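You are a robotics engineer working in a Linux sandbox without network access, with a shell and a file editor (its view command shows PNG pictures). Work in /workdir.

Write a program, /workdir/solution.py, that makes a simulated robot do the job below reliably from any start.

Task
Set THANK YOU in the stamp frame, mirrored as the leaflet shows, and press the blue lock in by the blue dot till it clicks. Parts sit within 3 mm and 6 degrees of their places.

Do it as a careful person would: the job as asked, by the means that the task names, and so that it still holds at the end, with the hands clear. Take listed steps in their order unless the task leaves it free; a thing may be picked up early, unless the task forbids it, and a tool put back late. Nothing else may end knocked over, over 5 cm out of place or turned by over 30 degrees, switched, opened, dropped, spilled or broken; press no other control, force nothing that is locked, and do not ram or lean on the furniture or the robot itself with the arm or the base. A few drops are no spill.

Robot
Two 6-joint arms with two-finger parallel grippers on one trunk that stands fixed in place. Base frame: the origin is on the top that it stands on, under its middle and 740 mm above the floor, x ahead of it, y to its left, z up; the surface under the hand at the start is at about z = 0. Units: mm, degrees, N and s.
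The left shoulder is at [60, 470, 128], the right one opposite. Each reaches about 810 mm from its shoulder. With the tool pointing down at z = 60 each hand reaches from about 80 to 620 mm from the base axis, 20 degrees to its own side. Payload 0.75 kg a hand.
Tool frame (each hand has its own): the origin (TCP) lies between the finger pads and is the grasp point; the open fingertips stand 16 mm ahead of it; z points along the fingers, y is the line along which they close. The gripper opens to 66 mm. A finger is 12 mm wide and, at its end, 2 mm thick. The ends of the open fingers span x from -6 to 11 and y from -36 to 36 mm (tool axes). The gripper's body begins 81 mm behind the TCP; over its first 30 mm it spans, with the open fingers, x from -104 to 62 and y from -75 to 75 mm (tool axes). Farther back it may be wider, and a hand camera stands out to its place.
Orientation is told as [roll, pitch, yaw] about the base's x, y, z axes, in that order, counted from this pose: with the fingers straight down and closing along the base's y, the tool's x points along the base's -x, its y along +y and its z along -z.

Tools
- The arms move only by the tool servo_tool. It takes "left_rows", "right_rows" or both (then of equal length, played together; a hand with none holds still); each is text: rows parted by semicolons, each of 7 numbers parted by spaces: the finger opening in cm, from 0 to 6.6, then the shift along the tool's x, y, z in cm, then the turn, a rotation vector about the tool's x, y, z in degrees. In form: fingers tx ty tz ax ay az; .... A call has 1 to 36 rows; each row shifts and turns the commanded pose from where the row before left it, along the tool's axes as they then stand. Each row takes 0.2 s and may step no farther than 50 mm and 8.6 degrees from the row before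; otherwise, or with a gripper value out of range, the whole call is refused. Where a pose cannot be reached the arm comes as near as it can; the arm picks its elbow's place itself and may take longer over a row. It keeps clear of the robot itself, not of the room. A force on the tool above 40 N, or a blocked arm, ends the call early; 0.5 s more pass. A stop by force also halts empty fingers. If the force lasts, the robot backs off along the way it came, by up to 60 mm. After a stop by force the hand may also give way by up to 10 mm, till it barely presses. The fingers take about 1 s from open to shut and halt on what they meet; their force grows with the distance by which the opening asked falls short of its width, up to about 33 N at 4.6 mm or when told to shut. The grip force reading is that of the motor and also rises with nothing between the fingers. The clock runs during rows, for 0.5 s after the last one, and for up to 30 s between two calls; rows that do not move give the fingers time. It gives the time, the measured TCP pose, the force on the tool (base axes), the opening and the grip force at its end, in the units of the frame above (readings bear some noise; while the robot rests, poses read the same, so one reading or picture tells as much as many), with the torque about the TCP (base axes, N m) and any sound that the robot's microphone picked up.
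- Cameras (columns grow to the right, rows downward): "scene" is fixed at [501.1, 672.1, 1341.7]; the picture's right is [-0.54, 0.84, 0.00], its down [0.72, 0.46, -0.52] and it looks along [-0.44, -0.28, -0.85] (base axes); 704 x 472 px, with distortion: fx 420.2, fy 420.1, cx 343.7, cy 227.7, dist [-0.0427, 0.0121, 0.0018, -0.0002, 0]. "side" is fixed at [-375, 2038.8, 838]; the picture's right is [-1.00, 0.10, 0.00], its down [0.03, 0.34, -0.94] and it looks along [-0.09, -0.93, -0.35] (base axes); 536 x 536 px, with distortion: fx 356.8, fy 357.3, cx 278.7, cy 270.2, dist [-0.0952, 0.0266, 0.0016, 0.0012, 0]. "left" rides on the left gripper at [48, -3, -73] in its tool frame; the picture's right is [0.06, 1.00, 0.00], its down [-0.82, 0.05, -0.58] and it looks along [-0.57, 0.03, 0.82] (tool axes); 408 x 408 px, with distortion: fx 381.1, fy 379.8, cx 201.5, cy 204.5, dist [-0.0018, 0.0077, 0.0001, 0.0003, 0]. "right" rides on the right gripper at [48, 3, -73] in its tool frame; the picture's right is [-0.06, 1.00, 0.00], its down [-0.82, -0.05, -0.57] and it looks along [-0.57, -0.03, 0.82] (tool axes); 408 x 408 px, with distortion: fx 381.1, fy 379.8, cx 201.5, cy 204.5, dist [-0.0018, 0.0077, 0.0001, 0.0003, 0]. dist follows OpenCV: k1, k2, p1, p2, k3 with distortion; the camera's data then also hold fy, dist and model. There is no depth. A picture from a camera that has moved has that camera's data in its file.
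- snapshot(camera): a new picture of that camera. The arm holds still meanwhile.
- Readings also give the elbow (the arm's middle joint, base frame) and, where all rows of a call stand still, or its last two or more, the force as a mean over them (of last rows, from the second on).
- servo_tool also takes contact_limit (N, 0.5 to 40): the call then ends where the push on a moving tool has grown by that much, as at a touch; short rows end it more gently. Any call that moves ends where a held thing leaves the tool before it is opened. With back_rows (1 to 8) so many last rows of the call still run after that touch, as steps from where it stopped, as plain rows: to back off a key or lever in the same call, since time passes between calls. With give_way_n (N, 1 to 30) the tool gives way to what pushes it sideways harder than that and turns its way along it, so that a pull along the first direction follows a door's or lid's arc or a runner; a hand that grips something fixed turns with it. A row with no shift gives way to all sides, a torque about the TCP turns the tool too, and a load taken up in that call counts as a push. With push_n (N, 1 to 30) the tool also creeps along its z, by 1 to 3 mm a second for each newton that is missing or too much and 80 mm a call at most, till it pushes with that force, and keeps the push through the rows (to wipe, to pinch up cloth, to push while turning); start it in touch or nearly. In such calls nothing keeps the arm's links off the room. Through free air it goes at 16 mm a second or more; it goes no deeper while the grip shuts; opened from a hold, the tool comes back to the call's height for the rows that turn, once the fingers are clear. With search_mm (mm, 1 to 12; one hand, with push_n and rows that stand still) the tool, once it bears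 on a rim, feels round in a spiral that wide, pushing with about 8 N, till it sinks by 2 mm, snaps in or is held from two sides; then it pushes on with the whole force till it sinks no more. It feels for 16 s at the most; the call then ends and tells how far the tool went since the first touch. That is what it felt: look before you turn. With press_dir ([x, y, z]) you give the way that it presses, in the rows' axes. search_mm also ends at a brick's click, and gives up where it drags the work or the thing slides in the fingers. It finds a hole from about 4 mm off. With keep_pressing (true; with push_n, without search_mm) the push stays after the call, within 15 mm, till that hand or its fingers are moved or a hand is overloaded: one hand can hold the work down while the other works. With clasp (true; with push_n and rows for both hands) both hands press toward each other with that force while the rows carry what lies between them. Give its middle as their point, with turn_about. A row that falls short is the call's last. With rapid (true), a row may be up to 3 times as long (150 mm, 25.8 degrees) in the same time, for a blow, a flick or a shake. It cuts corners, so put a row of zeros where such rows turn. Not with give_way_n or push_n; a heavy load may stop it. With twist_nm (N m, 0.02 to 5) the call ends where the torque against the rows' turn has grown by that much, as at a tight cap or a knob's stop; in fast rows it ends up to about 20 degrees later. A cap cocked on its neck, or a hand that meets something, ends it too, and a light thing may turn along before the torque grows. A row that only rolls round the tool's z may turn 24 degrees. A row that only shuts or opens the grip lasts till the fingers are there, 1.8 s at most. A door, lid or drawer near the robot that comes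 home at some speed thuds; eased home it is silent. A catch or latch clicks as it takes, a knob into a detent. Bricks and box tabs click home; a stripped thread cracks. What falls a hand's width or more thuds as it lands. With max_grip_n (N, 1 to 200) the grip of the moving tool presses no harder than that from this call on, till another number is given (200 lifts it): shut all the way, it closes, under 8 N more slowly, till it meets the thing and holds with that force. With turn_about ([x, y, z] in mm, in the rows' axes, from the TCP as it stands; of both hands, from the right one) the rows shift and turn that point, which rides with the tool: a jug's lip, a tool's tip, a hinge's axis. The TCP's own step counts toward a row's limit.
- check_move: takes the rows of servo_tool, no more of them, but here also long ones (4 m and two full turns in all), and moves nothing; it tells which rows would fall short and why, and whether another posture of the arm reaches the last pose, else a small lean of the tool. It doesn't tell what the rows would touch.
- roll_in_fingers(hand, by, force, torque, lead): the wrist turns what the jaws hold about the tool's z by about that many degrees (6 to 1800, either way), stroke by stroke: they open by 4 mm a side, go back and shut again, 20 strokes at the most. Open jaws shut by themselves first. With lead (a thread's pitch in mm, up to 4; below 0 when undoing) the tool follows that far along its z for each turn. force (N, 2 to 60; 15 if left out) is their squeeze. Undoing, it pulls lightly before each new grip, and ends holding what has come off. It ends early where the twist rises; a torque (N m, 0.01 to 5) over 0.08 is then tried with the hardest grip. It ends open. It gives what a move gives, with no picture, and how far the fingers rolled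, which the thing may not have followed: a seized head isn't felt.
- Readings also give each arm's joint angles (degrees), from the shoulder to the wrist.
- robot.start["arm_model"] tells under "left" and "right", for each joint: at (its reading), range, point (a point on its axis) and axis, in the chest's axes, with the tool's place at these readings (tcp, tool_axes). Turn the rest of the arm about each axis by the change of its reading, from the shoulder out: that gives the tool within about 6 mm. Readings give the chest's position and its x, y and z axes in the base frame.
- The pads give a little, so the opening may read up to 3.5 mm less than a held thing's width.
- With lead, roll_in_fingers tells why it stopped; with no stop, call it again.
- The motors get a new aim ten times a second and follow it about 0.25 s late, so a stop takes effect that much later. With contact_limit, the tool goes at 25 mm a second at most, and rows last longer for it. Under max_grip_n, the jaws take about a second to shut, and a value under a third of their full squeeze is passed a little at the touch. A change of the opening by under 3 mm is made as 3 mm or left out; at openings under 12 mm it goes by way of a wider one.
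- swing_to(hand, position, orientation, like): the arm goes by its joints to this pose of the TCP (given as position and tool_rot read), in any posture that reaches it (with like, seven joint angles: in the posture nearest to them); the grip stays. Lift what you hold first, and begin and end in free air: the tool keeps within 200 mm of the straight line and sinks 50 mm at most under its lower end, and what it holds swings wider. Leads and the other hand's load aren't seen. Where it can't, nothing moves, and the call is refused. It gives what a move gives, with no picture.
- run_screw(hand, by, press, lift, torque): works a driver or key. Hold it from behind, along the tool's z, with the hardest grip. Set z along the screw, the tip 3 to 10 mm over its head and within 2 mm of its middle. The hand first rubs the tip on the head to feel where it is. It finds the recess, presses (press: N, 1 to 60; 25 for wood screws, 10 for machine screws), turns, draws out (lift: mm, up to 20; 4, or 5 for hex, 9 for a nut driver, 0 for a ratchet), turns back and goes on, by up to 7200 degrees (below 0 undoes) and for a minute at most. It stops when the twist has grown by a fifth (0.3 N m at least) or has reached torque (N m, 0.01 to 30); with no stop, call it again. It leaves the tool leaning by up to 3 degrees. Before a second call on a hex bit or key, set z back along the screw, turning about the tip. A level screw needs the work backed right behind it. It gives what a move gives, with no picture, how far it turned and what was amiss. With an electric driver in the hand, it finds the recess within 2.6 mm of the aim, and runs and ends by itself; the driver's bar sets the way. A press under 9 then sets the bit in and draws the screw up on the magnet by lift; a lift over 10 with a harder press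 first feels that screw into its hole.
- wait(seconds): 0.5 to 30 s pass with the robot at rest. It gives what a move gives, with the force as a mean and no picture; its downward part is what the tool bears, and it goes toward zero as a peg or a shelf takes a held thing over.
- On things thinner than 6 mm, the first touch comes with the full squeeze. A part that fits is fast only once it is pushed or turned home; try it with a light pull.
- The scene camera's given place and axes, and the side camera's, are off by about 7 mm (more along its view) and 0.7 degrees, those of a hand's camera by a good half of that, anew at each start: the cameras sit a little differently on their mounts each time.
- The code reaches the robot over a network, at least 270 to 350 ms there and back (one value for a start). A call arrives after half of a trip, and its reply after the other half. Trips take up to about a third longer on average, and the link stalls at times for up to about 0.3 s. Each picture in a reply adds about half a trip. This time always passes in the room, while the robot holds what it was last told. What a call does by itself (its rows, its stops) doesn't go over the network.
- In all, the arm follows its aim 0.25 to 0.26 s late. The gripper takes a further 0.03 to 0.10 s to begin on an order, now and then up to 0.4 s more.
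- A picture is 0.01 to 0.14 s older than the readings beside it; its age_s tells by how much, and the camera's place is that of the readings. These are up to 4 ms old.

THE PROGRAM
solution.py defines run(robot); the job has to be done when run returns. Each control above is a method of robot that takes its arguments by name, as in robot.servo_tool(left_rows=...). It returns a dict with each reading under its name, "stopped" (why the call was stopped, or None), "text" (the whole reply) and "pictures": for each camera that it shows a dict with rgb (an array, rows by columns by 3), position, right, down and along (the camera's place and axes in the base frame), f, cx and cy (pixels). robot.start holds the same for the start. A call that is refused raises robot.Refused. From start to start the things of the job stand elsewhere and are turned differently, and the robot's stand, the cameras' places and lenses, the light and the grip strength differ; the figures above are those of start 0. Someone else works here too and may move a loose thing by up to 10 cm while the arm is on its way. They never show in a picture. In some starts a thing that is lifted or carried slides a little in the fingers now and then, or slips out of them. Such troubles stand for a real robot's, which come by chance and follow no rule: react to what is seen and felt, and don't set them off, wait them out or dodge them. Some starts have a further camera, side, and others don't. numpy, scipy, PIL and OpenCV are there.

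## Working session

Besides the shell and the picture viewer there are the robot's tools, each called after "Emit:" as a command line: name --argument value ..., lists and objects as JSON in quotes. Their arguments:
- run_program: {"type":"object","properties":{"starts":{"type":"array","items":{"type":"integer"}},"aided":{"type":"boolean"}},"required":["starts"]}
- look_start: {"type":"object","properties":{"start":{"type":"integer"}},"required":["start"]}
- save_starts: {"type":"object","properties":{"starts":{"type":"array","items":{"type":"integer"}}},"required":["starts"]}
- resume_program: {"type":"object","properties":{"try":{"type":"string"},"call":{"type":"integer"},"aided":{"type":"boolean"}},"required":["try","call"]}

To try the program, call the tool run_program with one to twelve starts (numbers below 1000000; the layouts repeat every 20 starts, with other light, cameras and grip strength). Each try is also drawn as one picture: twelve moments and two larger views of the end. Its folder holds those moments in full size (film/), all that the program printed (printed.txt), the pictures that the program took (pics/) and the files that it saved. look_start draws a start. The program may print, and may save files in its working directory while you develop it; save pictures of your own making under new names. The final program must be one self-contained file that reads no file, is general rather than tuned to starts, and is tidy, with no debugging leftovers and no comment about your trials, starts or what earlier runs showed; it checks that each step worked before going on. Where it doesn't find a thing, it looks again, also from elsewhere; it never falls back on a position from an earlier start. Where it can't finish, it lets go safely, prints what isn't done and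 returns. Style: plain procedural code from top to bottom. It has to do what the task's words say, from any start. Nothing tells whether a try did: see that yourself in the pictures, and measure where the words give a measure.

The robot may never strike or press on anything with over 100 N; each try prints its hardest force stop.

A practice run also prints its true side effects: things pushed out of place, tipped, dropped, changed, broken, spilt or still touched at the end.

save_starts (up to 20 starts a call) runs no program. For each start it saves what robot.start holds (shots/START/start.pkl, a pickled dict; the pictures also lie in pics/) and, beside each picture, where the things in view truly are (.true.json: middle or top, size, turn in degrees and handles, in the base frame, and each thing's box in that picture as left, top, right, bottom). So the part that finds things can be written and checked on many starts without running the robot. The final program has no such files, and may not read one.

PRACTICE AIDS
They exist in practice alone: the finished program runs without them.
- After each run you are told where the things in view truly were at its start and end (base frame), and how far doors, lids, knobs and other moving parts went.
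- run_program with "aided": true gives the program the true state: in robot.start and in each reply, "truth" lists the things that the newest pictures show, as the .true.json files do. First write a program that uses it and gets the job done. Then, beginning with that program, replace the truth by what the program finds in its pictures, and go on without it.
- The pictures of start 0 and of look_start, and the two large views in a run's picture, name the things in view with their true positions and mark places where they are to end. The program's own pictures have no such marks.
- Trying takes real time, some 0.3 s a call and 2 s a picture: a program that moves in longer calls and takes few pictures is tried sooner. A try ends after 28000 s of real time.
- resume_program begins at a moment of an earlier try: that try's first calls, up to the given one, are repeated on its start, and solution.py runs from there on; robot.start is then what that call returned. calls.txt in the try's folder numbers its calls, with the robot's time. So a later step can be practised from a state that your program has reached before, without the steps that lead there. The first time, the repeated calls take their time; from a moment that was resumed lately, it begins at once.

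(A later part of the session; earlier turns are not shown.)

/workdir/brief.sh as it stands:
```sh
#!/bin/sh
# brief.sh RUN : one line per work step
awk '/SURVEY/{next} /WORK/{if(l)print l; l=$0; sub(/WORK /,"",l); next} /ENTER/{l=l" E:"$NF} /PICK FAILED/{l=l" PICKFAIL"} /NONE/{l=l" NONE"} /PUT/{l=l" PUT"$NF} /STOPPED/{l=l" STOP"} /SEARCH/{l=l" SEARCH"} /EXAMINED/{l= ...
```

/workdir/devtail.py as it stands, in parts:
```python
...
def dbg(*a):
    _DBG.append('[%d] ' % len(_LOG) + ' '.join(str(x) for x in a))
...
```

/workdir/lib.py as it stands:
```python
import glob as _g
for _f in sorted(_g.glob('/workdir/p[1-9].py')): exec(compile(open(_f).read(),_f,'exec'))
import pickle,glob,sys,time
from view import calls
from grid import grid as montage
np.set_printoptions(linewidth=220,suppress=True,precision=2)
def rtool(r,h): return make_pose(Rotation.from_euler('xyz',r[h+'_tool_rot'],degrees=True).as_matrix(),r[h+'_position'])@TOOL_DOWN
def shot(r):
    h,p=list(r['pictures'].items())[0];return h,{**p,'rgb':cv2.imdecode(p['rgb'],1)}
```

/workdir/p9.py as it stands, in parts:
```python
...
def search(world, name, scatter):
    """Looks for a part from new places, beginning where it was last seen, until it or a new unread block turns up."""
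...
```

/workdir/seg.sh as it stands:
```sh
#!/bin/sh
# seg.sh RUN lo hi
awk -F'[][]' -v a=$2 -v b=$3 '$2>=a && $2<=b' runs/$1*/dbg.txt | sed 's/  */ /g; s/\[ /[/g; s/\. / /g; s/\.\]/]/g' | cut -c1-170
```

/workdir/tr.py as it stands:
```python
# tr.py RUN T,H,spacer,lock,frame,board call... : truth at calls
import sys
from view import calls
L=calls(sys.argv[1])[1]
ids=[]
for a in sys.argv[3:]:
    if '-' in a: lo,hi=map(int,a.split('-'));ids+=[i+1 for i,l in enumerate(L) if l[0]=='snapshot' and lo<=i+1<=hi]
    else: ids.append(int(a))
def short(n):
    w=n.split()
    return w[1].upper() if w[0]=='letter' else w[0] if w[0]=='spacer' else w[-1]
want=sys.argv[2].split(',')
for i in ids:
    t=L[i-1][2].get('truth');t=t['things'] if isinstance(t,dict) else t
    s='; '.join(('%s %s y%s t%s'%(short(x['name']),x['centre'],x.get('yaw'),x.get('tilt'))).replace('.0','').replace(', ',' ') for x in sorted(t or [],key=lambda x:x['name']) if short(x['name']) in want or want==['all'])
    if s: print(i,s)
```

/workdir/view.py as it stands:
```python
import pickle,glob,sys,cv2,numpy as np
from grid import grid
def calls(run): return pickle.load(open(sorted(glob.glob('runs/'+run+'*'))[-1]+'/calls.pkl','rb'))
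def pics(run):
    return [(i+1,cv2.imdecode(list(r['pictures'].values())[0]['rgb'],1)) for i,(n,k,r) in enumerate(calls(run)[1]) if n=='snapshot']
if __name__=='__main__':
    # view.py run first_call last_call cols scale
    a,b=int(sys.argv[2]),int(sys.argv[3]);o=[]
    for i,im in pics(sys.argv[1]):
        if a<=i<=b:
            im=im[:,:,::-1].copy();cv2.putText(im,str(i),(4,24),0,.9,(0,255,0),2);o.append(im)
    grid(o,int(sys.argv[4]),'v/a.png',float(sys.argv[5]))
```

```bash
cd /workdir && grep "travel left\|swing left" runs/017_start54/dbg.txt | sed 's/  */ /g; s/\. / /g' | awk '{print}' | python -c "
import sys,re,numpy as np
rows=[]
for l in sys.stdin:
    i=int(l[1:l.index(']')])
    if 'swing' in l: print(i,'swing');continue
    e=[float(x) for x in re.search(r'err \[(.*?)\]',l).group(1).split()];rows.append((i,e,l.split('left')[1].split('err')[0]))
for k in range(0,len(rows),8): print(rows[k][0],np.mean([r[1] for r in rows[k:k+8]],0).round(1))
"; python - <<'E'
from dlib import *
import re,collections
L=calls('017_start54')[1]
c=collections.Counter()
for i,(n,kw,r) in enumerate(L):
    for l in r['text'].split('\n'):
        if 'joints allow' in l: print(i+1,l[:200])
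E
```

```text
2 swing
343 swing
861 swing
3 [ 0.   0.1 -0.1 -0.1  0.   0. ]
20 [ 0.   0.1 -0.3  0.   0.1  0. ]
62 [ 0.   0.2 -0.2 -0.1  0.   0.1]
145 [ 0.2  0.5 -0.5 -0.3  0.3  0.3]
212 [ 0.6  0.9 -0.8 -0.6  0.5  0.3]
228 [ 0.6  0.9 -0.5 -0.3  0.4  0.4]
254 [ 0.6  0.7 -0.5 -0.1  0.3  0.4]
280 [ 0.5  0.8 -0.6 -0.6  0.2  0.3]
326 [ 0.7  0.6 -0.6 -0.7  0.3  0.3]
344 [-0.  -0.1  0.   0.1  0.  -0. ]
364 [ 0.   0.1 -0.3 -0.1  0.2  0. ]
400 [ 0.3  0.6 -0.4 -0.7  0.4  0.2]
445 [ 0.4  0.4  0.  -0.7  0.2  0.3]
463 [ 0.4  0.3 -0.  -0.4  0.2  0.3]
485 [-0.   0.6 -0.1 -0.3  0.2  0.1]
522 [ 0.3  0.5 -0.1 -0.8  0.1  0.4]
573 [ 0.3  0.2 -0.2 -0.7  0.2  0.3]
589 [ 0.3  0.4 -0.1 -0.6  0.3  0.3]
609 [ 0.3  0.6 -0.1 -0.2  0.3  0.2]
635 [ 0.2  0.3  0.2 -0.8  0.1  0.5]
679 [ 0.7  0.5 -0.2 -1.5  0.5  0.6]
719 [ 0.7  0.7 -0.6 -1.   0.7  0.3]
735 [ 0.2  1.2 -0.2 -0.4  0.3  0.1]
769 [ 0.2  1.1 -0.3 -0.8  0.3  0.3]
824 [ 0.4  1.4 -0.6 -0.7  0.5  0.2]
840 [ 0.4  1.2 -0.4 -0.7  0.3  0.2]
856 [ 0.3  0.4 -0.5 -0.7  0.1  0.3]
3 left joints allow a turn about the tool's z of: [270.0, -70.0]
5 left joints allow a turn about the tool's z of: [170.0, -170.0]
7 left joints allow a turn about the tool's z of: [240.0, -100.0]
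9 left joints allow a turn about the tool's z of: [310.0, -30.0]
11 left joints allow a turn about the tool's z of: [200.0, -140.0]
13 left joints allow a turn about the tool's z of: [130.0, -210.0]
15 left joints allow a turn about the tool's z of: [80.0, -260.0]
17 left joints allow a turn about the tool's z of: [30.0, -320.0]
19 left joints allow a turn about the tool's z of: [170.0, -170.0]
20 left joints allow a turn about the tool's z of: [170.0, -170.0]
21 right joints allow a turn about the tool's z of: [180.0, -170.0]
23 right joints allow a turn about the tool's z of: [100.0, -240.0]
25 right joints allow a turn about the tool's z of: [30.0, -320.0]
27 right joints allow a turn about the tool's z of: [140.0, -200.0]
29 right joints allow a turn about the tool's z of: [210.0, -140.0]
31 right joints allow a turn about the tool's z of: [260.0, -80.0]
33 right joints allow a turn about the tool's z of: [320.0, -20.0]
35 right joints allow a turn about the tool's z of: [270.0, -80.0]
37 right joints allow a turn about the tool's z of: [270.0, -70.0]
39 right joints allow a turn about the tool's z of: [280.0, -60.0]
41 right joints allow a turn about the tool's z of: [290.0, -50.0]
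43 right joints allow a turn about the tool's z of: [280.0, -60.0]
45 right joints allow a turn about the tool's z of: [260.0, -80.0]
47 right joints allow a turn about the tool's z of: [170.0, -170.0]
48 left joints allow a turn about the tool's z of: [240.0, -100.0]
50 left joints allow a turn about the tool's z of: [260.0, -80.0]
52 left joints allow a turn about the tool's z of: [310.0, -30.0]
54 left joints allow a turn about the tool's z of: [290.0, -50.0]
56 left joints allow a turn about the tool's z of: [280.0, -70.0]
58 left joints allow a turn about the tool's z of: [270.0, -70.0]
60 left joints allow a turn about the tool's z of: [230.0, -110.0]
62 left joints allow a turn about the tool's z of: [240.0, -100.0]
64 left joints allow a turn about the tool's z of: [260.0, -90.0]
66 left joints allow a turn about the tool's z of: [190.0, -160.0]
68 left joints allow a turn about the tool's z of: [190.0, -160.0]
70 left joints allow a turn about the tool's z of: [190.0, -160.0]
71 left joints allow a turn about the tool's z of: [190.0, -160.0]
72 left joints allow a turn about the tool's z of: [190.0, -160.0]
73 left joints allow a turn about the tool's z of: [190.0, -160.0]
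74 left joints allow a turn about the tool's z of: [190.0, -160.0]
75 left joints allow a turn about the tool's z of: [190.0, -160.0]
77 left joints allow a turn about the tool's z of: [140.0, -200.0]
79 left joints allow a turn about the tool's z of: [140.0, -200.0]
80 left joints allow a turn about the tool's z of: [140.0, -200.0]
82 left joints allow a turn about the tool's z of: [140.0, -200.0]
83 left joints allow a turn about the tool's z of: [150.0, -200.0]
84 left joints allow a turn about the tool's z of: [150.0, -200.0]
85 left joints allow a turn about the tool's z of: [150.0, -200.0]
87 left joints allow a turn about the tool's z of: [170.0, -170.0]
88 right joints allow a turn about the tool's z of: [140.0, -200.0]
90 right joints allow a turn about the tool's z of: [140.0, -200.0]
92 right joints allow a turn about the tool's z of: [140.0, -200.0]
93 right joints allow a turn about the tool's z of: [140.0, -200.0]
94 right joints allow a turn about the tool's z of: [140.0, -200.0]
96 right joints allow a turn about the tool's z of: [20.0, -320.0]
98 right joints allow a turn about the tool's z of: [20.0, -320.0]
100 right joints allow a turn about the tool's z of: [20.0, -320.0]
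102 right joints allow a turn about the tool's z of: [20.0, -320.0]
103 right joints allow a turn about the tool's z of: [20.0, -320.0]
104 right joints allow a turn about the tool's z of: [20.0, -320.0]
105 right joints allow a turn about the tool's z of: [20.0, -320.0]
107 right joints allow a turn about the tool's z of: [200.0, -150.0]
109 right joints allow a turn about the tool's z of: [200.0, -150.0]
111 right joints allow a turn about the tool's z of: [200.0, -150.0]
112 right joints allow a turn about the tool's z of: [200.0, -150.0]
113 right joints allow a turn about the tool's z of: [200.0, -150.0]
115 right joints allow a turn about the tool's z of: [200.0, -140.0]
117 right joints allow a turn about the tool's z of: [200.0, -140.0]
119 right joints allow a turn about the tool's z of: [200.0, -140.0]
120 right joints allow a turn about the tool's z of: [200.0, -140.0]
121 right joints allow a turn about the tool's z of: [200.0, -140.0]
122 right joints allow a turn about the tool's z of: [200.0, -140.0]
124 right joints allow a turn about the tool's z of: [170.0, -170.0]
125 left joints allow a turn about the tool's z of: [20.0, -320.0]
127 left joints allow a turn about the tool's z of: [20.0, -320.0]
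129 left joints allow a turn about the tool's z of: [20.0, -320.0]
130 left joints allow a turn about the tool's z of: [20.0, -320.0]
131 left joints allow a turn about the tool's z of: [20.0, -320.0]
133 left joints allow a turn about the tool's z of: [140.0, -200.0]
135 left joints allow a turn about the tool's z of: [140.0, -200.0]
136 left joints allow a turn about the tool's z of: [140.0, -200.0]
138 left joints allow a turn about the tool's z of: [140.0, -200.0]
139 left joints allow a turn about the tool's z of: [140.0, -200.0]
140 left joints allow a turn about the tool's z of: [140.0, -200.0]
141 left joints allow a turn about the tool's z of: [140.0, -200.0]
143 left joints allow a turn about the tool's z of: [280.0, -60.0]
145 left joints allow a turn about the tool's z of: [290.0, -50.0]
147 left joints allow a turn about the tool's z of: [320.0, -30.0]
149 left joints allow a turn about the tool's z of: [170.0, -170.0]
150 right joints allow a turn about the tool's z of: [130.0, -220.0]
152 right joints allow a turn about the tool's z of: [130.0, -210.0]
154 right joints allow a turn about the tool's z of: [130.0, -210.0]
155 right joints allow a turn about the tool's z of: [130.0, -210.0]
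156 right joints allow a turn about the tool's z of: [120.0, -220.0]
158 right joints allow a turn about the tool's z of: [20.0, -320.0]
160 right joints allow a turn about the tool's z of: [20.0, -320.0]
161 right joints allow a turn about the tool's z of: [20.0, -320.0]
162 right joints allow a turn about the tool's z of: [20.0, -320.0]
163 right joints allow a turn about the tool's z of: [20.0, -320.0]
165 right joints allow a turn about the tool's z of: [20.0, -330.0]
167 right joints allow a turn about the tool's z of: [30.0, -310.0]
169 right joints allow a turn about the tool's z of: [70.0, -280.0]
171 right joints allow a turn about the tool's z of: [170.0, -170.0]
172 left joints allow a turn about the tool's z of: [300.0, -40.0]
174 left joints allow a turn about the tool's z of: [300.0, -40.0]
176 left joints allow a turn about the tool's z of: [300.0, -40.0]
177 left joints allow a turn about the tool's z of: [300.0, -40.0]
178 left joints allow a turn about the tool's z of: [300.0, -40.0]
180 left joints allow a turn about the tool's z of: [300.0, -40.0]
181 left joints allow a turn about the tool's z of: [300.0, -40.0]
182 left joints allow a turn about the tool's z of: [300.0, -40.0]
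183 left joints allow a turn about the tool's z of: [300.0, -40.0]
185 left joints allow a turn about the tool's z of: [270.0, -70.0]
187 left joints allow a turn about the tool's z of: [170.0, -170.0]
188 right joints allow a turn about the tool's z of: [30.0, -310.0]
190 right joints allow a turn about the tool's z of: [30.0, -310.0]
192 right joints allow a turn about the tool's z of: [70.0, -280.0]
194 right joints allow a turn about the tool's z of: [170.0, -170.0]
195 left joints allow a turn about the tool's z of: [300.0, -40.0]
197 left joints allow a turn about the tool's z of: [300.0, -40.0]
199 left joints allow a turn about the tool's z of: [300.0, -40.0]
200 left joints allow a turn about the tool's z of: [300.0, -40.0]
201 left joints allow a turn about the tool's z of: [300.0, -50.0]
202 left joints allow a turn about the tool's z of: [300.0, -50.0]
203 left joints allow a turn about the tool's z of: [300.0, -50.0]
205 left joints allow a turn about the tool's z of: [300.0, -40.0]
206 left joints allow a turn about the tool's z of: [300.0, -40.0]
207 left joints allow a turn about the tool's z of: [300.0, -40.0]
208 left joints allow a turn about the tool's z of: [300.0, -50.0]
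210 left joints allow a turn about the tool's z of: [290.0, -50.0]
212 left joints allow a turn about the tool's z of: [300.0, -50.0]
214 left joints allow a turn about the tool's z of: [280.0, -60.0]
216 left joints allow a turn about the tool's z of: [300.0, -40.0]
218 left joints allow a turn about the tool's z of: [280.0, -60.0]
220 left joints allow a turn about the tool's z of: [310.0, -30.0]
222 left joints allow a turn about the tool's z of: [320.0, -20.0]
224 left joints allow a turn about the tool's z of: [330.0, -20.0]
226 left joints allow a turn about the tool's z of: [320.0, -30.0]
228 left joints allow a turn about the tool's z of: [270.0, -70.0]
230 left joints allow a turn about the tool's z of: [310.0, -40.0]
232 left joints allow a turn about the tool's z of: [170.0, -170.0]
233 right joints allow a turn about the tool's z of: [120.0, -220.0]
235 right joints allow a turn about the tool's z of: [170.0, -170.0]
236 left joints allow a turn about the tool's z of: [220.0, -130.0]
238 left joints allow a turn about the tool's z of: [170.0, -170.0]
239 right joints allow a turn about the tool's z of: [100.0, -240.0]
241 right joints allow a turn about the tool's z of: [110.0, -240.0]
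243 right joints allow a turn about the tool's z of: [60.0, -280.0]
245 right joints allow a turn about the tool's z of: [170.0, -170.0]
246 left joints allow a turn about the tool's z of: [200.0, -140.0]
248 left joints allow a turn about the tool's z of: [170.0, -170.0]
249 right joints allow a turn about the tool's z of: [130.0, -210.0]
251 right joints allow a turn about the tool's z of: [170.0, -170.0]
252 left joints allow a turn about the tool's z of: [240.0, -100.0]
254 left joints allow a turn about the tool's z of: [210.0, -140.0]
256 left joints allow a turn about the tool's z of: [170.0, -170.0]
257 right joints allow a turn about the tool's z of: [130.0, -210.0]
259 right joints allow a turn about the tool's z of: [130.0, -210.0]
261 right joints allow a turn about the tool's z of: [110.0, -230.0]
263 right joints allow a turn about the tool's z of: [170.0, -170.0]
264 left joints allow a turn about the tool's z of: [210.0, -140.0]
266 left joints allow a turn about the tool's z of: [200.0, -140.0]
268 left joints allow a turn about the tool's z of: [240.0, -100.0]
270 left joints allow a turn about the tool's z of: [170.0, -170.0]
271 right joints allow a turn about the tool's z of: [150.0, -200.0]
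273 right joints allow a turn about the tool's z of: [110.0, -230.0]
275 right joints allow a turn about the tool's z of: [170.0, -170.0]
276 left joints allow a turn about the tool's z of: [210.0, -130.0]
278 left joints allow a turn about the tool's z of: [270.0, -70.0]
280 left joints allow a turn about the tool's z of: [170.0, -170.0]
281 right joints allow a turn about the tool's z of: [310.0, -30.0]
283 right joints allow a turn about the tool's z of: [290.0, -60.0]
285 right joints allow a turn about the tool's z of: [170.0, -170.0]
286 left joints allow a turn about the tool's z of: [300.0, -50.0]
288 left joints allow a turn about the tool's z of: [300.0, -50.0]
290 left joints allow a turn about the tool's z of: [300.0, -50.0]
291 left joints allow a turn about the tool's z of: [300.0, -50.0]
292 left joints allow a turn about the tool's z of: [300.0, -50.0]
293 left joints allow a turn about the tool's z of: [300.0, -50.0]
294 left joints allow a turn about the tool's z of: [300.0, -50.0]
296 left joints allow a turn about the tool's z of: [300.0, -40.0]
297 left joints allow a turn about the tool's z of: [300.0, -40.0]
298 left joints allow a turn about the tool's z of: [300.0, -40.0]
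299 left joints allow a turn about the tool's z of: [300.0, -50.0]
301 left joints allow a turn about the tool's z of: [270.0, -70.0]
303 left joints allow a turn about the tool's z of: [230.0, -110.0]
305 left joints allow a turn about the tool's z of: [270.0, -70.0]
307 left joints allow a turn about the tool's z of: [280.0, -60.0]
309 left joints allow a turn about the tool's z of: [280.0, -60.0]
311 left joints allow a turn about the tool's z of: [280.0, -60.0]
312 left joints allow a turn about the tool's z of: [280.0, -60.0]
313 left joints allow a turn about the tool's z of: [280.0, -60.0]
314 left joints allow a turn about the tool's z of: [280.0, -60.0]
315 left joints allow a turn about the tool's z of: [290.0, -60.0]
317 left joints allow a turn about the tool's z of: [290.0, -60.0]
318 left joints allow a turn about the tool's z of: [290.0, -60.0]
319 left joints allow a turn about the tool's z of: [290.0, -60.0]
320 left joints allow a turn about the tool's z of: [290.0, -60.0]
322 left joints allow a turn about the tool's z of: [290.0, -50.0]
324 left joints allow a turn about the tool's z of: [300.0, -40.0]
326 left joints allow a turn about the tool's z of: [310.0, -40.0]
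328 left joints allow a turn about the tool's z of: [290.0, -60.0]
330 left joints allow a turn about the tool's z of: [310.0, -30.0]
332 left joints allow a turn about the tool's z of: [320.0, -20.0]
334 left joints allow a turn about the tool's z of: [320.0, -20.0]
336 left joints allow a turn about the tool's z of: [290.0, -50.0]
338 left joints allow a turn about the tool's z of: [300.0, -40.0]
340 left joints allow a turn about the tool's z of: [280.0, -70.0]
< truncated lines 239-346 >
...t the tool's z of: [280.0, -60.0]
520 left joints allow a turn about the tool's z of: [280.0, -60.0]
522 left joints allow a turn about the tool's z of: [270.0, -70.0]
524 left joints allow a turn about the tool's z of: [170.0, -170.0]
525 right joints allow a turn about the tool's z of: [310.0, -30.0]
527 right joints allow a turn about the tool's z of: [280.0, -60.0]
529 right joints allow a turn about the tool's z of: [170.0, -170.0]
530 left joints allow a turn about the tool's z of: [300.0, -50.0]
532 left joints allow a turn about the tool's z of: [300.0, -50.0]
534 left joints allow a turn about the tool's z of: [300.0, -50.0]
535 left joints allow a turn about the tool's z of: [300.0, -50.0]
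536 left joints allow a turn about the tool's z of: [300.0, -50.0]
537 left joints allow a turn about the tool's z of: [300.0, -40.0]
538 left joints allow a turn about the tool's z of: [300.0, -40.0]
539 left joints allow a turn about the tool's z of: [300.0, -40.0]
541 left joints allow a turn about the tool's z of: [300.0, -40.0]
542 left joints allow a turn about the tool's z of: [300.0, -40.0]
543 left joints allow a turn about the tool's z of: [300.0, -40.0]
544 left joints allow a turn about the tool's z of: [300.0, -50.0]
546 left joints allow a turn about the tool's z of: [270.0, -70.0]
548 left joints allow a turn about the tool's z of: [170.0, -170.0]
549 right joints allow a turn about the tool's z of: [30.0, -310.0]
551 right joints allow a turn about the tool's z of: [70.0, -280.0]
553 right joints allow a turn about the tool's z of: [170.0, -170.0]
554 left joints allow a turn about the tool's z of: [300.0, -50.0]
556 left joints allow a turn about the tool's z of: [300.0, -50.0]
558 left joints allow a turn about the tool's z of: [300.0, -50.0]
559 left joints allow a turn about the tool's z of: [300.0, -50.0]
560 left joints allow a turn about the tool's z of: [300.0, -50.0]
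561 left joints allow a turn about the tool's z of: [300.0, -50.0]
562 left joints allow a turn about the tool's z of: [300.0, -50.0]
564 left joints allow a turn about the tool's z of: [300.0, -40.0]
565 left joints allow a turn about the tool's z of: [300.0, -40.0]
566 left joints allow a turn about the tool's z of: [300.0, -40.0]
567 left joints allow a turn about the tool's z of: [300.0, -40.0]
569 left joints allow a turn about the tool's z of: [290.0, -50.0]
571 left joints allow a turn about the tool's z of: [300.0, -40.0]
573 left joints allow a turn about the tool's z of: [310.0, -30.0]
575 left joints allow a turn about the tool's z of: [280.0, -60.0]
577 left joints allow a turn about the tool's z of: [310.0, -30.0]
579 left joints allow a turn about the tool's z of: [300.0, -40.0]
581 left joints allow a turn about the tool's z of: [280.0, -60.0]
583 left joints allow a turn about the tool's z of: [240.0, -100.0]
585 left joints allow a turn about the tool's z of: [240.0, -100.0]
587 left joints allow a turn about the tool's z of: [250.0, -100.0]
589 left joints allow a turn about the tool's z of: [280.0, -60.0]
591 left joints allow a turn about the tool's z of: [310.0, -30.0]
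593 left joints allow a turn about the tool's z of: [260.0, -90.0]
595 left joints allow a turn about the tool's z of: [320.0, -20.0]
597 left joints allow a turn about the tool's z of: [290.0, -50.0]
599 left joints allow a turn about the tool's z of: [290.0, -50.0]
601 left joints allow a turn about the tool's z of: [170.0, -170.0]
602 right joints allow a turn about the tool's z of: [90.0, -250.0]
604 right joints allow a turn about the tool's z of: [130.0, -210.0]
606 right joints allow a turn about the tool's z of: [170.0, -170.0]
607 left joints allow a turn about the tool's z of: [210.0, -140.0]
609 left joints allow a turn about the tool's z of: [170.0, -170.0]
610 right joints allow a turn about the tool's z of: [100.0, -240.0]
612 right joints allow a turn about the tool's z of: [60.0, -290.0]
614 right joints allow a turn about the tool's z of: [110.0, -230.0]
616 right joints allow a turn about the tool's z of: [170.0, -170.0]
617 left joints allow a turn about the tool's z of: [210.0, -130.0]
619 left joints allow a turn about the tool's z of: [230.0, -110.0]
621 left joints allow a turn about the tool's z of: [170.0, -170.0]
622 right joints allow a turn about the tool's z of: [130.0, -210.0]
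624 right joints allow a turn about the tool's z of: [170.0, -170.0]
625 left joints allow a turn about the tool's z of: [200.0, -140.0]
627 left joints allow a turn about the tool's z of: [170.0, -170.0]
628 right joints allow a turn about the tool's z of: [130.0, -210.0]
630 right joints allow a turn about the tool's z of: [170.0, -170.0]
631 left joints allow a turn about the tool's z of: [200.0, -140.0]
633 left joints allow a turn about the tool's z of: [240.0, -110.0]
635 left joints allow a turn about the tool's z of: [260.0, -90.0]
637 left joints allow a turn about the tool's z of: [170.0, -170.0]
638 right joints allow a turn about the tool's z of: [30.0, -310.0]
640 right joints allow a turn about the tool's z of: [70.0, -280.0]
642 right joints allow a turn about the tool's z of: [170.0, -170.0]
643 left joints allow a turn about the tool's z of: [300.0, -40.0]
645 left joints allow a turn about the tool's z of: [300.0, -40.0]
647 left joints allow a turn about the tool's z of: [300.0, -40.0]
648 left joints allow a turn about the tool's z of: [300.0, -40.0]
649 left joints allow a turn about the tool's z of: [300.0, -40.0]
650 left joints allow a turn about the tool's z of: [300.0, -40.0]
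652 left joints allow a turn about the tool's z of: [300.0, -50.0]
653 left joints allow a turn about the tool's z of: [300.0, -40.0]
654 left joints allow a turn about the tool's z of: [300.0, -40.0]
655 left joints allow a turn about the tool's z of: [300.0, -50.0]
657 left joints allow a turn about the tool's z of: [270.0, -70.0]
659 left joints allow a turn about the tool's z of: [230.0, -120.0]
661 left joints allow a turn about the tool's z of: [270.0, -70.0]
663 left joints allow a turn about the tool's z of: [280.0, -60.0]
665 left joints allow a turn about the tool's z of: [280.0, -60.0]
667 left joints allow a turn about the tool's z of: [280.0, -60.0]
668 left joints allow a turn about the tool's z of: [280.0, -60.0]
669 left joints allow a turn about the tool's z of: [280.0, -60.0]
670 left joints allow a turn about the tool's z of: [290.0, -60.0]
672 left joints allow a turn about the tool's z of: [280.0, -60.0]
673 left joints allow a turn about the tool's z of: [280.0, -60.0]
674 left joints allow a turn about the tool's z of: [280.0, -60.0]
675 left joints allow a turn about the tool's z of: [280.0, -60.0]
677 left joints allow a turn about the tool's z of: [270.0, -70.0]
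679 left joints allow a turn about the tool's z of: [170.0, -170.0]
680 right joints allow a turn about the tool's z of: [10.0, -340.0]
682 right joints allow a turn about the tool's z of: [10.0, -340.0]
684 right joints allow a turn about the tool's z of: [10.0, -330.0]
686 right joints allow a turn about the tool's z of: [10.0, -330.0]
688 right joints allow a turn about the tool's z of: [30.0, -310.0]
690 right joints allow a turn about the tool's z of: [30.0, -310.0]
691 right joints allow a turn about the tool's z of: [170.0, -170.0]
692 left joints allow a turn about the tool's z of: [300.0, -50.0]
694 left joints allow a turn about the tool's z of: [300.0, -50.0]
696 left joints allow a turn about the tool's z of: [300.0, -50.0]
697 left joints allow a turn about the tool's z of: [300.0, -50.0]
698 left joints allow a turn about the tool's z of: [300.0, -50.0]
699 left joints allow a turn about the tool's z of: [300.0, -50.0]
700 left joints allow a turn about the tool's z of: [300.0, -50.0]
702 left joints allow a turn about the tool's z of: [300.0, -40.0]
703 left joints allow a turn about the tool's z of: [300.0, -40.0]
704 left joints allow a turn about the tool's z of: [300.0, -40.0]
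705 left joints allow a turn about the tool's z of: [300.0, -40.0]
707 left joints allow a turn about the tool's z of: [290.0, -50.0]
709 left joints allow a turn about the tool's z of: [300.0, -40.0]
711 left joints allow a turn about the tool's z of: [310.0, -30.0]
713 left joints allow a turn about the tool's z of: [320.0, -20.0]
715 left joints allow a turn about the tool's z of: [280.0, -60.0]
717 left joints allow a turn about the tool's z of: [300.0, -40.0]
719 left joints allow a turn about the tool's z of: [250.0, -90.0]
721 left joints allow a turn about the tool's z of: [250.0, -90.0]
723 left joints allow a turn about the tool's z of: [330.0, -20.0]
725 left joints allow a turn about the tool's z of: [290.0, -50.0]
727 left joints allow a turn about the tool's z of: [260.0, -80.0]
729 left joints allow a turn about the tool's z of: [290.0, -50.0]
731 left joints allow a turn about the tool's z of: [240.0, -100.0]
733 left joints allow a turn about the tool's z of: [260.0, -80.0]
735 left joints allow a turn about the tool's z of: [170.0, -170.0]
736 right joints allow a turn about the tool's z of: [120.0, -220.0]
738 right joints allow a turn about the tool's z of: [130.0, -210.0]
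740 right joints allow a turn about the tool's z of: [40.0, -300.0]
742 right joints allow a turn about the tool's z of: [40.0, -310.0]
744 right joints allow a turn about the tool's z of: [70.0, -270.0]
746 right joints allow a turn about the tool's z of: [120.0, -220.0]
748 right joints allow a turn about the tool's z of: [170.0, -170.0]
749 left joints allow a turn about the tool's z of: [260.0, -80.0]
751 left joints allow a turn about the tool's z of: [230.0, -110.0]
753 left joints allow a turn about the tool's z of: [210.0, -130.0]
755 left joints allow a turn about the tool's z of: [170.0, -170.0]
756 right joints allow a turn about the tool's z of: [110.0, -230.0]
758 right joints allow a turn about the tool's z of: [170.0, -170.0]
759 left joints allow a turn about the tool's z of: [200.0, -140.0]
761 left joints allow a turn about the tool's z of: [170.0, -170.0]
762 right joints allow a turn about the tool's z of: [140.0, -200.0]
764 right joints allow a turn about the tool's z of: [130.0, -210.0]
766 right joints allow a turn about the tool's z of: [170.0, -170.0]
767 left joints allow a turn about the tool's z of: [220.0, -120.0]
769 left joints allow a turn about the tool's z of: [220.0, -120.0]
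771 left joints allow a turn about the tool's z of: [250.0, -90.0]
773 left joints allow a turn about the tool's z of: [250.0, -90.0]
775 left joints allow a turn about the tool's z of: [250.0, -90.0]
776 left joints allow a turn about the tool's z of: [250.0, -90.0]
777 left joints allow a turn about the tool's z of: [250.0, -90.0]
778 left joints allow a turn about the tool's z of: [250.0, -90.0]
779 left joints allow a turn about the tool's z of: [250.0, -90.0]
780 left joints allow a turn about the tool's z of: [260.0, -80.0]
782 left joints allow a turn about the tool's z of: [30.0, -310.0]
784 left joints allow a turn about the tool's z of: [30.0, -310.0]
785 left joints allow a turn about the tool's z of: [30.0, -310.0]
786 left joints allow a turn about the tool's z of: [30.0, -310.0]
787 left joints allow a turn about the tool's z of: [30.0, -310.0]
789 left joints allow a turn about the tool's z of: [30.0, -310.0]
790 left joints allow a turn about the tool's z of: [40.0, -310.0]
791 left joints allow a turn about the tool's z of: [240.0, -100.0]
793 left joints allow a turn about the tool's z of: [240.0, -110.0]
795 left joints allow a turn about the tool's z of: [240.0, -100.0]
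796 left joints allow a turn about the tool's z of: [240.0, -100.0]
798 left joints allow a turn about the tool's z of: [60.0, -280.0]
800 left joints allow a turn about the tool's z of: [60.0, -280.0]
802 left joints allow a turn about the tool's z of: [60.0, -280.0]
803 left joints allow a turn about the tool's z of: [60.0, -280.0]
805 left joints allow a turn about the tool's z of: [60.0, -280.0]
807 left joints allow a turn about the tool's z of: [60.0, -280.0]
809 left joints allow a turn about the tool's z of: [60.0, -280.0]
810 left joints allow a turn about the tool's z of: [60.0, -280.0]
812 left joints allow a turn about the tool's z of: [250.0, -90.0]
814 left joints allow a turn about the tool's z of: [260.0, -90.0]
816 left joints allow a turn about the tool's z of: [260.0, -90.0]
817 left joints allow a turn about the tool's z of: [260.0, -90.0]
818 left joints allow a turn about the tool's z of: [260.0, -90.0]
819 left joints allow a turn about the tool's z of: [260.0, -90.0]
820 left joints allow a turn about the tool's z of: [250.0, -90.0]
822 left joints allow a turn about the tool's z of: [230.0, -110.0]
824 left joints allow a turn about the tool's z of: [220.0, -120.0]
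826 left joints allow a turn about the tool's z of: [230.0, -120.0]
828 left joints allow a turn about the tool's z of: [250.0, -90.0]
830 left joints allow a turn about the tool's z of: [260.0, -80.0]
832 left joints allow a turn about the tool's z of: [220.0, -120.0]
834 left joints allow a turn about the tool's z of: [230.0, -110.0]
836 left joints allow a turn about the tool's z of: [210.0, -130.0]
838 left joints allow a turn about the tool's z of: [260.0, -80.0]
840 left joints allow a turn about the tool's z of: [200.0, -140.0]
842 left joints allow a turn about the tool's z of: [320.0, -20.0]
844 left joints allow a turn about the tool's z of: [210.0, -140.0]
846 left joints allow a turn about the tool's z of: [250.0, -90.0]
848 left joints allow a turn about the tool's z of: [280.0, -60.0]
850 left joints allow a turn about the tool's z of: [270.0, -70.0]
852 left joints allow a turn about the tool's z of: [220.0, -120.0]
854 left joints allow a turn about the tool's z of: [150.0, -200.0]
856 left joints allow a turn about the tool's z of: [10.0, -330.0]
858 left joints allow a turn about the tool's z of: [40.0, -300.0]
860 left joints allow a turn about the tool's z of: [20.0, -320.0]
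862 left joints allow a turn about the tool's z of: [20.0, -320.0]
864 left joints allow a turn about the tool's z of: [170.0, -170.0]
865 right joints allow a turn about the tool's z of: [90.0, -250.0]
867 right joints allow a turn about the tool's z of: [50.0, -290.0]
869 right joints allow a turn about the tool's z of: [70.0, -270.0]
871 right joints allow a turn about the tool's z of: [40.0, -300.0]
873 right joints allow a turn about the tool's z of: [130.0, -220.0]
875 right joints allow a turn about the tool's z of: [110.0, -240.0]
877 right joints allow a turn about the tool's z of: [140.0, -200.0]
879 right joints allow a turn about the tool's z of: [110.0, -230.0]
881 right joints allow a turn about the tool's z of: [120.0, -220.0]
883 left joints allow a turn about the tool's z of: [170.0, -170.0]
884 right joints allow a turn about the tool's z of: [170.0, -170.0]
```

```bash
cd /workdir && python - <<'E'
from dlib import *
for s in (52,55,57):
    L=calls('017_start%d'%s)[1]
    for i,(n,kw,r) in enumerate(L):
        if isinstance(r,dict) and r['stopped']:
            h='left' if 'left hand' in r['stopped'] else 'right'
            print(s,i+1,n,r['stopped'][:30],h,r[h+'_position'],r[h+'_contact_force'],np.round(r[h+'_joint angles']))
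E
for s in 52 55 57; do echo == $s; ./brief.sh 017_start$s | cut -c1-150 | grep -v "^\[[0-9]*\] [A-Z] 0 [A-Z]\[.*E:True c[0-9]$"; done
```

```text
52 329 servo_tool stopped in row 11 (left hand): left [284.6, 123.5, 68.3] [-0.9, 2.8, -0.9] [ 58.  16.   0. 100.  -3.  63. 145.]
55 177 servo_tool stopped in row 23 (right hand) right [368.7, 38.6, 88.1] [-8.2, -14.3, -4.0] [ 56.  54.   0.  30.   8.  91. 104.]
55 179 servo_tool stopped in row 4 (right hand): right [371.7, 36.6, 88.5] [-4.9, -7.2, -2.2] [ 56.  54.   0.  31.   8.  90. 108.]
55 181 servo_tool stopped in row 7 (right hand): right [387.6, 35.1, 93.3] [-16.0, -20.4, -6.8] [ 54.  52.   0.  33.  10.  87. 132.]
55 195 servo_tool stopped in row 6 (right hand): right [388.3, 2.3, 57.9] [-12.5, -18.8, -4.3] [ 55.  56.   0.  33.  -0.  93. 134.]
57 364 servo_tool stopped in row 12 (left hand): left [280.1, 124.8, 71.5] [-1.4, 1.7, -1.2] [ 56.  15.   0. 101.   4.  63. 145.]
== 52
[161] spacer 0 spacer[427.5 67.2 26.2] ln0 s0.71 t=350 E:True c5
[180] spacer 1 spacer[287. 36. 37.6] ln0 s0.48 t=386
[182] Y 0 None t=390 EXAM
[187] Y 1 Y[371.2 -280.1 12.1] ln0 s0.74 t=402 PUT1.0 c6
[202] Y 2 Y[371. 9. 24.4] ln1 s0.67 t=430 PUT0.0 c6
[220] Y 3 Y[471.5 246.6 30.8] ln0 s0.55 t=472 E:True c7
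[279] lock 0 None t=589 SEARCH
[281] lock 1 lock[431.3 -41.9 21. ] ln0 s0.86 t=592 PUT0.0 c9
[296] lock 2 lock[470.1 274. 27.3] ln0 s0.47 t=626 E:True c9
[322] lock 3 lock[286.1 118.9 38.3] ln0 s0.56 t=674 PRESS STOP
[331] lock 4 lock[286.1 118.7 38.2] ln0 s0.56 t=693 PUT1.0 c9
[349] lock 5 lock[448.6 271.5 20.7] ln0 s0.55 t=728 PUT0.0 c9
[366] lock 6 lock[471.8 266.4 28.3] ln0 s0.55 t=767 E:True c9
[390] lock 7 lock[287.6 118.3 38.3] ln0 s0.55 t=810 PRESS N']
== 55
[161] spacer 0 spacer[519.5 -12.8 19.2] ln25 s0.87 t=342 STOP STOP STOP PUT0.0 c5
[192] spacer 1 spacer[393.7 10.2 29.2] ln1 s0.84 t=408 STOP E:True c5
[221] spacer 2 spacer[286.4 35.8 39.1] ln0 s0.67 t=462
[240] O 0 None t=503 EXAM PICKFAIL
[250] O 1 None t=525 EXAM PICKFAIL
[264] O 2 None t=558 SEARCH
[333] O 3 None t=722 EXAM PICKFAIL
[352] O 4 None t=768 EXAM PUT1.0 c7
[378] O 5 None t=819 EXAM
[382] O 6 O[372.7 -10.3 27.2] ln1 s0.75 t=832 PUT0.0 c7
[399] O 7 O[451.1 242.1 28.3] ln0 s0.57 t=873 E:True c8
[438] lock 0 lock[450.6 -23.2 20.3] ln0 s0.69 t=948 PUT1.0 c9
[454] lock 1 lock[452.7 246.7 21.7] ln0 s0.75 t=987 PUT0.0 c9
[471] lock 2 lock[430.6 67.9 27.3] ln0 s0.70 t=1026 E:True c9
[492] lock 3 lock[282.3 117.5 38.5] ln0 s0.89 t=1062 PRESS N']
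== 57
[142] K 0 None t=301 EXAM
[149] K 1 K[277.1 -269.1 10.8] ln0 s0.66 t=320 PUT0.0 c4
[164] K 2 K[269.9 235.1 29.9] ln0 s0.57 t=355 E:True c5
[182] spacer 0 spacer[428.9 62. 26. ] ln0 s0.49 t=391 E:True c5
[204] spacer 1 spacer[283.5 40.3 37.4] ln0 s0.57 t=426
[206] Y 0 None t=429 EXAM PUT1.0 c6
[229] Y 1 None t=477 EXAM
[235] Y 2 Y[348.2 273.1 22.9] ln0 s0.61 t=494 PUT0.0 c6
[251] Y 3 Y[426.6 272.3 28.4] ln0 s0.53 t=532 E:True c7
[308] lock 0 None t=647 SEARCH
[310] lock 1 lock[393.7 -0.6 20.5] ln0 s0.87 t=651 PUT0.0 c9
[326] lock 2 lock[466.9 113. 28. ] ln0 s0.67 t=693 E:True c9
[356] lock 3 lock[283. 123.2 38. ] ln0 s0.90 t=741 PRESS STOP
[366] lock 4 lock[283.1 123.3 37.8] ln0 s0.90 t=762 PUT2.0 c9
[382] lock 5 lock[425.9 270.7 26.6] ln0 s0.87 t=793 PUT2.0 c9
[395] lock 6 lock[426.9 273.6 26.4] ln0 s0.55 t=822 PUT1.0 c9
[410] lock 7 lock[466.5 230.7 19.7] ln0 s0.88 t=854 PUT1.0 c9
[425] lock 8 lock[428.8 76.7 20.6] ln0 s0.78 t=886 PUT1.0 c9
[438] lock 9 lock[428.4 71.9 20.4] ln0 s0.59 t=908 PUT0.0 c9
[455] lock 10 lock[247.6 214.1 28.1] ln0 s0.67 t=948 E:False PUT0.0 c9
[480] lock 11 lock[466.9 272.7 25.5] ln1 s0.89 t=1002 E:True c9
[510] lock 12 lock[283.4 122.9 38.1] ln0 s0.89 t=1051 PRESS N']
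```

```bash
cd /workdir && python - <<'E'
import glob,re
for d in sorted(glob.glob('runs/01[67]*')):
    ls=open(d+'/dbg.txt').read().split('\n')
    for i,l in enumerate(ls):
        if l.endswith('PRESS'):
            o=[]
            for m in ls[i+1:i+25]:
                if 'WORK' in m: break
                if 'heard' in m: o.append('SNAP')
                if 'STOPPED' in m: o.append('STOP')
                g=re.search(r'glide \[(.*?)\] miss \[(.*?)\] F \[(.*?)\]',m)
                if g and float(g.group(1).split()[2])<50: o.append('z%s lag%s F%s'%(g.group(1).split()[2],g.group(2).split()[2],g.group(3).split()[2]))
            print(d[5:],' | '.join(o))
E
```

```text
016_start44 SNAP | z42. lag13.3 F27.
016_start46 z41. lag13.5 F33. | z36. lag18.2 F40.
016_start46 SNAP | z41. lag13.4 F33.
016_start48 z40. lag13.1 F30. | z35. lag18. F39.
016_start48 SNAP | z40. lag13.4 F32.
017_start47 SNAP | z41. lag13.4 F36.
017_start50 SNAP | z41. lag13.4 F32.
017_start51 z41. lag13.8 F32. | z36. lag18.6 F37.
017_start51 SNAP | z41. lag14. F31.
017_start52 z41. lag13.4 F33. | STOP | z36. lag19.2 F-1.
017_start52 SNAP | z41. lag13.6 F28.
017_start55 SNAP | z41. lag13.1 F30.
017_start56 SNAP | z41. lag13.2 F32.
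017_start57 z40. lag13.2 F34. | STOP | z35. lag18.8 F-1.
017_start57 SNAP | z40. lag13.1 F31.
017_start58 z41. lag13.1 F26. | z36. lag18.3 F36.
017_start58 SNAP | z41. lag13.5 F27.
017_start59 SNAP | z41. lag13.2 F31.
017_start61 z41. lag13.3 F32. | z36. lag18. F39.
017_start61 SNAP | z40. lag13.2 F32.
017_start63 z41. lag12.8 F29. | z36. lag17.5 F36.
017_start63 SNAP | z41. lag12.8 F30.
```

```bash
cd /workdir && ./seg.sh 017_start63 276 352 | grep -v "travel" | cut -c1-120 | head -70; python tr.py 017_start63 lock,U,frame 284-350 | awk 'NR%2==1'
```

```text
[276] RELEASED count 9 
[276] WORK lock 1 lock[405 269.4 28.3] ln0 s0.68 t=584
[276] grasp lock[405 269.4 28.3] ln0 s0.68 left ax1 tilt 0 c0.3 d0.6 s6.0 off [2.5 4 ]
[278] grasp lock[404.8 270.3 27.8] ln1 s0.88 left ax1 tilt 1 c-0.7 d0.6 s6.0 off [2.5 4 ]
[279] glide [407 272 47] miss [0.9 -1 0.1 0.3 0.3 0 ] F [1 -1 6]
[281] glide [406 272 32] miss [1.6 0.4 0.2 0.3 0.2 0.3] F [2 -1 6]
[282] fingers 0 -> 27.0
[283] glide [408 272 89] miss [2.2 -2 1 0.1 0.3 0.1] F [-0 -2 -10]
[284] grip 0.82 change [-1.1 -0.1 0.3 0.1 1.2 -0.1] at [2.9 -0.1 4.4] w 27.0
[286] grip 0.78 change [-0.1 -0 0.4 0 0.8 -0 ] at [2.8 -0.1 4.8] w 27.0
[287] glide [283 129 62] miss [0.6 -2.8 0.4 -0 0 0.1] F [1 -1 6]
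[288] glide [283 129 62] miss [1.3 -1.5 -0.2 0.2 0 0.1] F [9 -15 -3]
[289] glide [283 129 62] miss [0.7 -1.8 0.5 -0.1 0.2 0.2] F [7 -13 -3]
[290] grip 0.88 change [0.5 0 -0 0 2.3 -0 ] at [3.2 -0 4.8] w 27.0
[290] line_up True -7.0 [-4.6 0.8 19.2 -0.2 -2.3 0.1]
[291] glide [283 122 62] miss [2 -1 1.4 0.3 0.2 0.2] F [-6 16 -1]
[292] glide [283 122 62] miss [2.2 -1.9 1 0.2 -0.1 0.1] F [10 -13 1]
[293] glide [283 122 62] miss [1.3 -1.4 1.6 0.1 -0.1 -0 ] F [10 -14 -1]
[294] glide [283 122 62] miss [1 -1.3 1.8 0.1 -0.1 -0 ] F [8 -11 -2]
[295] grip 0.87 change [0.3 0 -0.2 0 0.5 -0 ] at [3.5 0 4.6] w 27.0
[295] frame True [-0.1 -1.6 0.1 0 ]
[296] glide [283 121 62] miss [2.5 -0.5 1 0.3 -0.1 0 ] F [-9 18 0]
[297] glide [283 121 62] miss [2.5 -0.9 1.6 0.4 -0.1 0.1] F [8 -8 -2]
[298] glide [283 121 62] miss [1 -1.3 1.2 -0 0.1 0.1] F [10 -13 -1]
[299] glide [283 121 62] miss [1.1 -1 1.4 0.1 -0.1 -0.2] F [6 -4 -3]
[300] grip 0.86 change [0.2 0 -0.1 -0 0.6 -0 ] at [3.6 0 4.4] w 27.0
[301] glide [282 120 62] miss [-1.4 2.1 -3.3 0.7 0.6 -0.2] F [-5 15 -1]
[302] glide [282 120 62] miss [0.3 -0.8 0.2 0.5 0.2 -0.2] F [0 4 -7]
[303] grip 0.80 change [0.2 -0 -0.2 0 0.3 -0 ] at [3.8 0 4.3] w 27.0
[303] line_up True 0.5 [1.1 -0.5 18.7 -0.1 0.2 0 ]
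[304] glide [283 120 46] miss [0.4 -0.3 9.8 0.1 -0.1 0.4] F [-4 2 26]
[305] glide [283 120 64] miss [3.3 -0.2 1 0.5 0 -0 ] F [-2 5 -10]
[306] glide [283 128 62] miss [1.5 -3.6 2.2 -0.2 0 -0 ] F [9 -17 -1]
[307] glide [283 128 62] miss [1.4 -3.3 2.6 -0.3 0 0.2] F [9 -17 -1]
[308] glide [283 128 62] miss [1.4 -2.9 2.4 -0.5 -0.1 0.2] F [9 -17 -1]
[309] glide [283 128 62] miss [2.4 -2.2 2.7 -0.2 -0.6 -0.2] F [7 -10 -3]
[310] grip 0.82 change [0 -0 -0.9 0.1 0.2 -0.2] at [3.8 -0 3.3] w 27.0
[310] frame True [-0 3.3 -0.1 -0 ]
[311] glide [283 131 61] miss [1.3 -3.1 2.2 -0.4 -0.3 -0 ] F [10 -17 -2]
[312] glide [283 131 61] miss [1.3 -2.7 2.2 -0.6 -0.1 0.1] F [8 -17 -1]
[313] glide [283 131 61] miss [0.8 -1.1 2.5 -0.2 0 -0 ] F [1 -2 -6]
[314] glide [283 131 61] miss [1.1 -2.5 2.3 -0.3 -0.4 0.1] F [-2 4 1]
[315] grip 0.88 change [-0.3 -0.1 0.4 0.1 -0.2 -0.1] at [3.6 -0.1 3.7] w 27.0
[315] line_up True -7.0 [-4.9 1 20.1 0.5 -0.1 0.2]
[316] glide [283 122 61] miss [2.5 -1.5 1.6 0.5 0.3 0.2] F [-8 18 -1]
[317] glide [283 122 61] miss [1.4 -1 -0.1 0.5 0.3 0.2] F [11 -14 -0]
[318] glide [283 122 61] miss [1 -1.3 1.4 0.2 0.2 0.2] F [11 -16 -2]
[319] glide [283 122 61] miss [0.7 -1.7 2.3 -0.1 0.1 -0.3] F [10 -14 -1]
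[320] grip 0.82 change [0 0 -0 0.1 0.1 -0.1] at [3.6 -0 3.7] w 27.0
[320] frame True [-0.3 -2.3 0.2 -0 ]
[320] line_up True 1.5 [1 0.8 21 0 -0.1 -0.2]
[321] glide [283 120 46] miss [0 0.5 9.7 0.2 -0 0.1] F [-1 2 27]
[322] glide [283 120 64] miss [0.4 -1.4 0.2 0.8 0.3 -0.2] F [-2 5 -9]
[323] glide [283 128 61] miss [0.8 -3.4 2 -0 0.2 0.1] F [9 -16 -0]
[324] glide [283 128 61] miss [1.8 -2.8 2.6 -0.2 0.1 0.1] F [8 -18 -2]
[325] glide [283 128 61] miss [1.9 -2.6 2.7 -0.2 -0 0.1] F [9 -15 -2]
[326] glide [283 128 61] miss [1.5 -2.3 2.5 -0.3 -0 0.1] F [11 -16 -1]
[327] grip 0.82 change [-0.3 -0.1 -0.1 0.1 -0.2 -0.2] at [3.3 -0.1 3.5] w 27.0
[327] frame True [-0.1 3 -0.1 -0 ]
[328] glide [283 131 61] miss [1.6 -3.7 2.6 -0.2 -0 0.3] F [9 -17 -1]
[329] glide [283 131 61] miss [1.9 -3 2.9 -0.4 -0.1 -0.1] F [8 -17 -2]
[330] glide [283 131 61] miss [1.6 -2.2 3 -0.4 -0.1 0.2] F [4 -6 -5]
[331] glide [283 131 61] miss [1.7 -2.3 3.2 -0.4 -0.2 0.1] F [7 -10 -1]
[332] grip 0.87 change [-0.4 -0 -0.5 0.1 -5.6 -0.1] at [2.9 -0.2 3 ] w 27.0
[333] glide [283 131 60] miss [0.8 -3 1.5 0.2 0.3 0.3] F [9 -16 -2]
[334] glide [283 131 60] miss [2.8 -1.4 1.9 0 -0.1 -0.1] F [10 -16 -1]
[335] glide [283 131 60] miss [0.6 -3 2.7 -0.2 0.1 0.3] F [11 -15 -2]
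[336] glide [283 131 60] miss [1.3 -2.4 2.8 -0.4 -0 -0.1] F [8 -16 -2]
[337] grip 0.90 change [0 -0 1 0.1 4.9 -0.1] at [2.9 -0.2 4.1] w 27.0
[337] line_up True -7.0 [-4.7 1.2 20.1 0 -5.3 -0 ]
284 U [282 101 41] y-90 t0; frame [281 28 25] y-90 t0; lock [408 267 86] y40 t180
290 U [282 101 41] y-90 t0; frame [281 28 25] y-90 t0; lock [283 124 58] y90 t179
300 U [281 100 42] y-91 t4; frame [281 28 25] y-90 t0; lock [283 117 59] y89 t176
310 U [282 102 41] y-89 t0; frame [282 28 25] y-90 t0; lock [284 122 61] y90 t175
320 U [281 100 43] y-91 t5; frame [281 28 25] y-90 t0; lock [283 117 60] y89 t175
332 U [282 102 41] y-90 t0; frame [282 28 25] y-90 t0; lock [284 126 61] y90 t175
342 U [280 99 42] y-90 t3; frame [281 28 25] y-90 t0; lock [283 117 60] y90 t176
350 U [281 102 41] y-90 t0; frame [281 28 25] y-90 t0; lock [281 120 39] y90 t180
```

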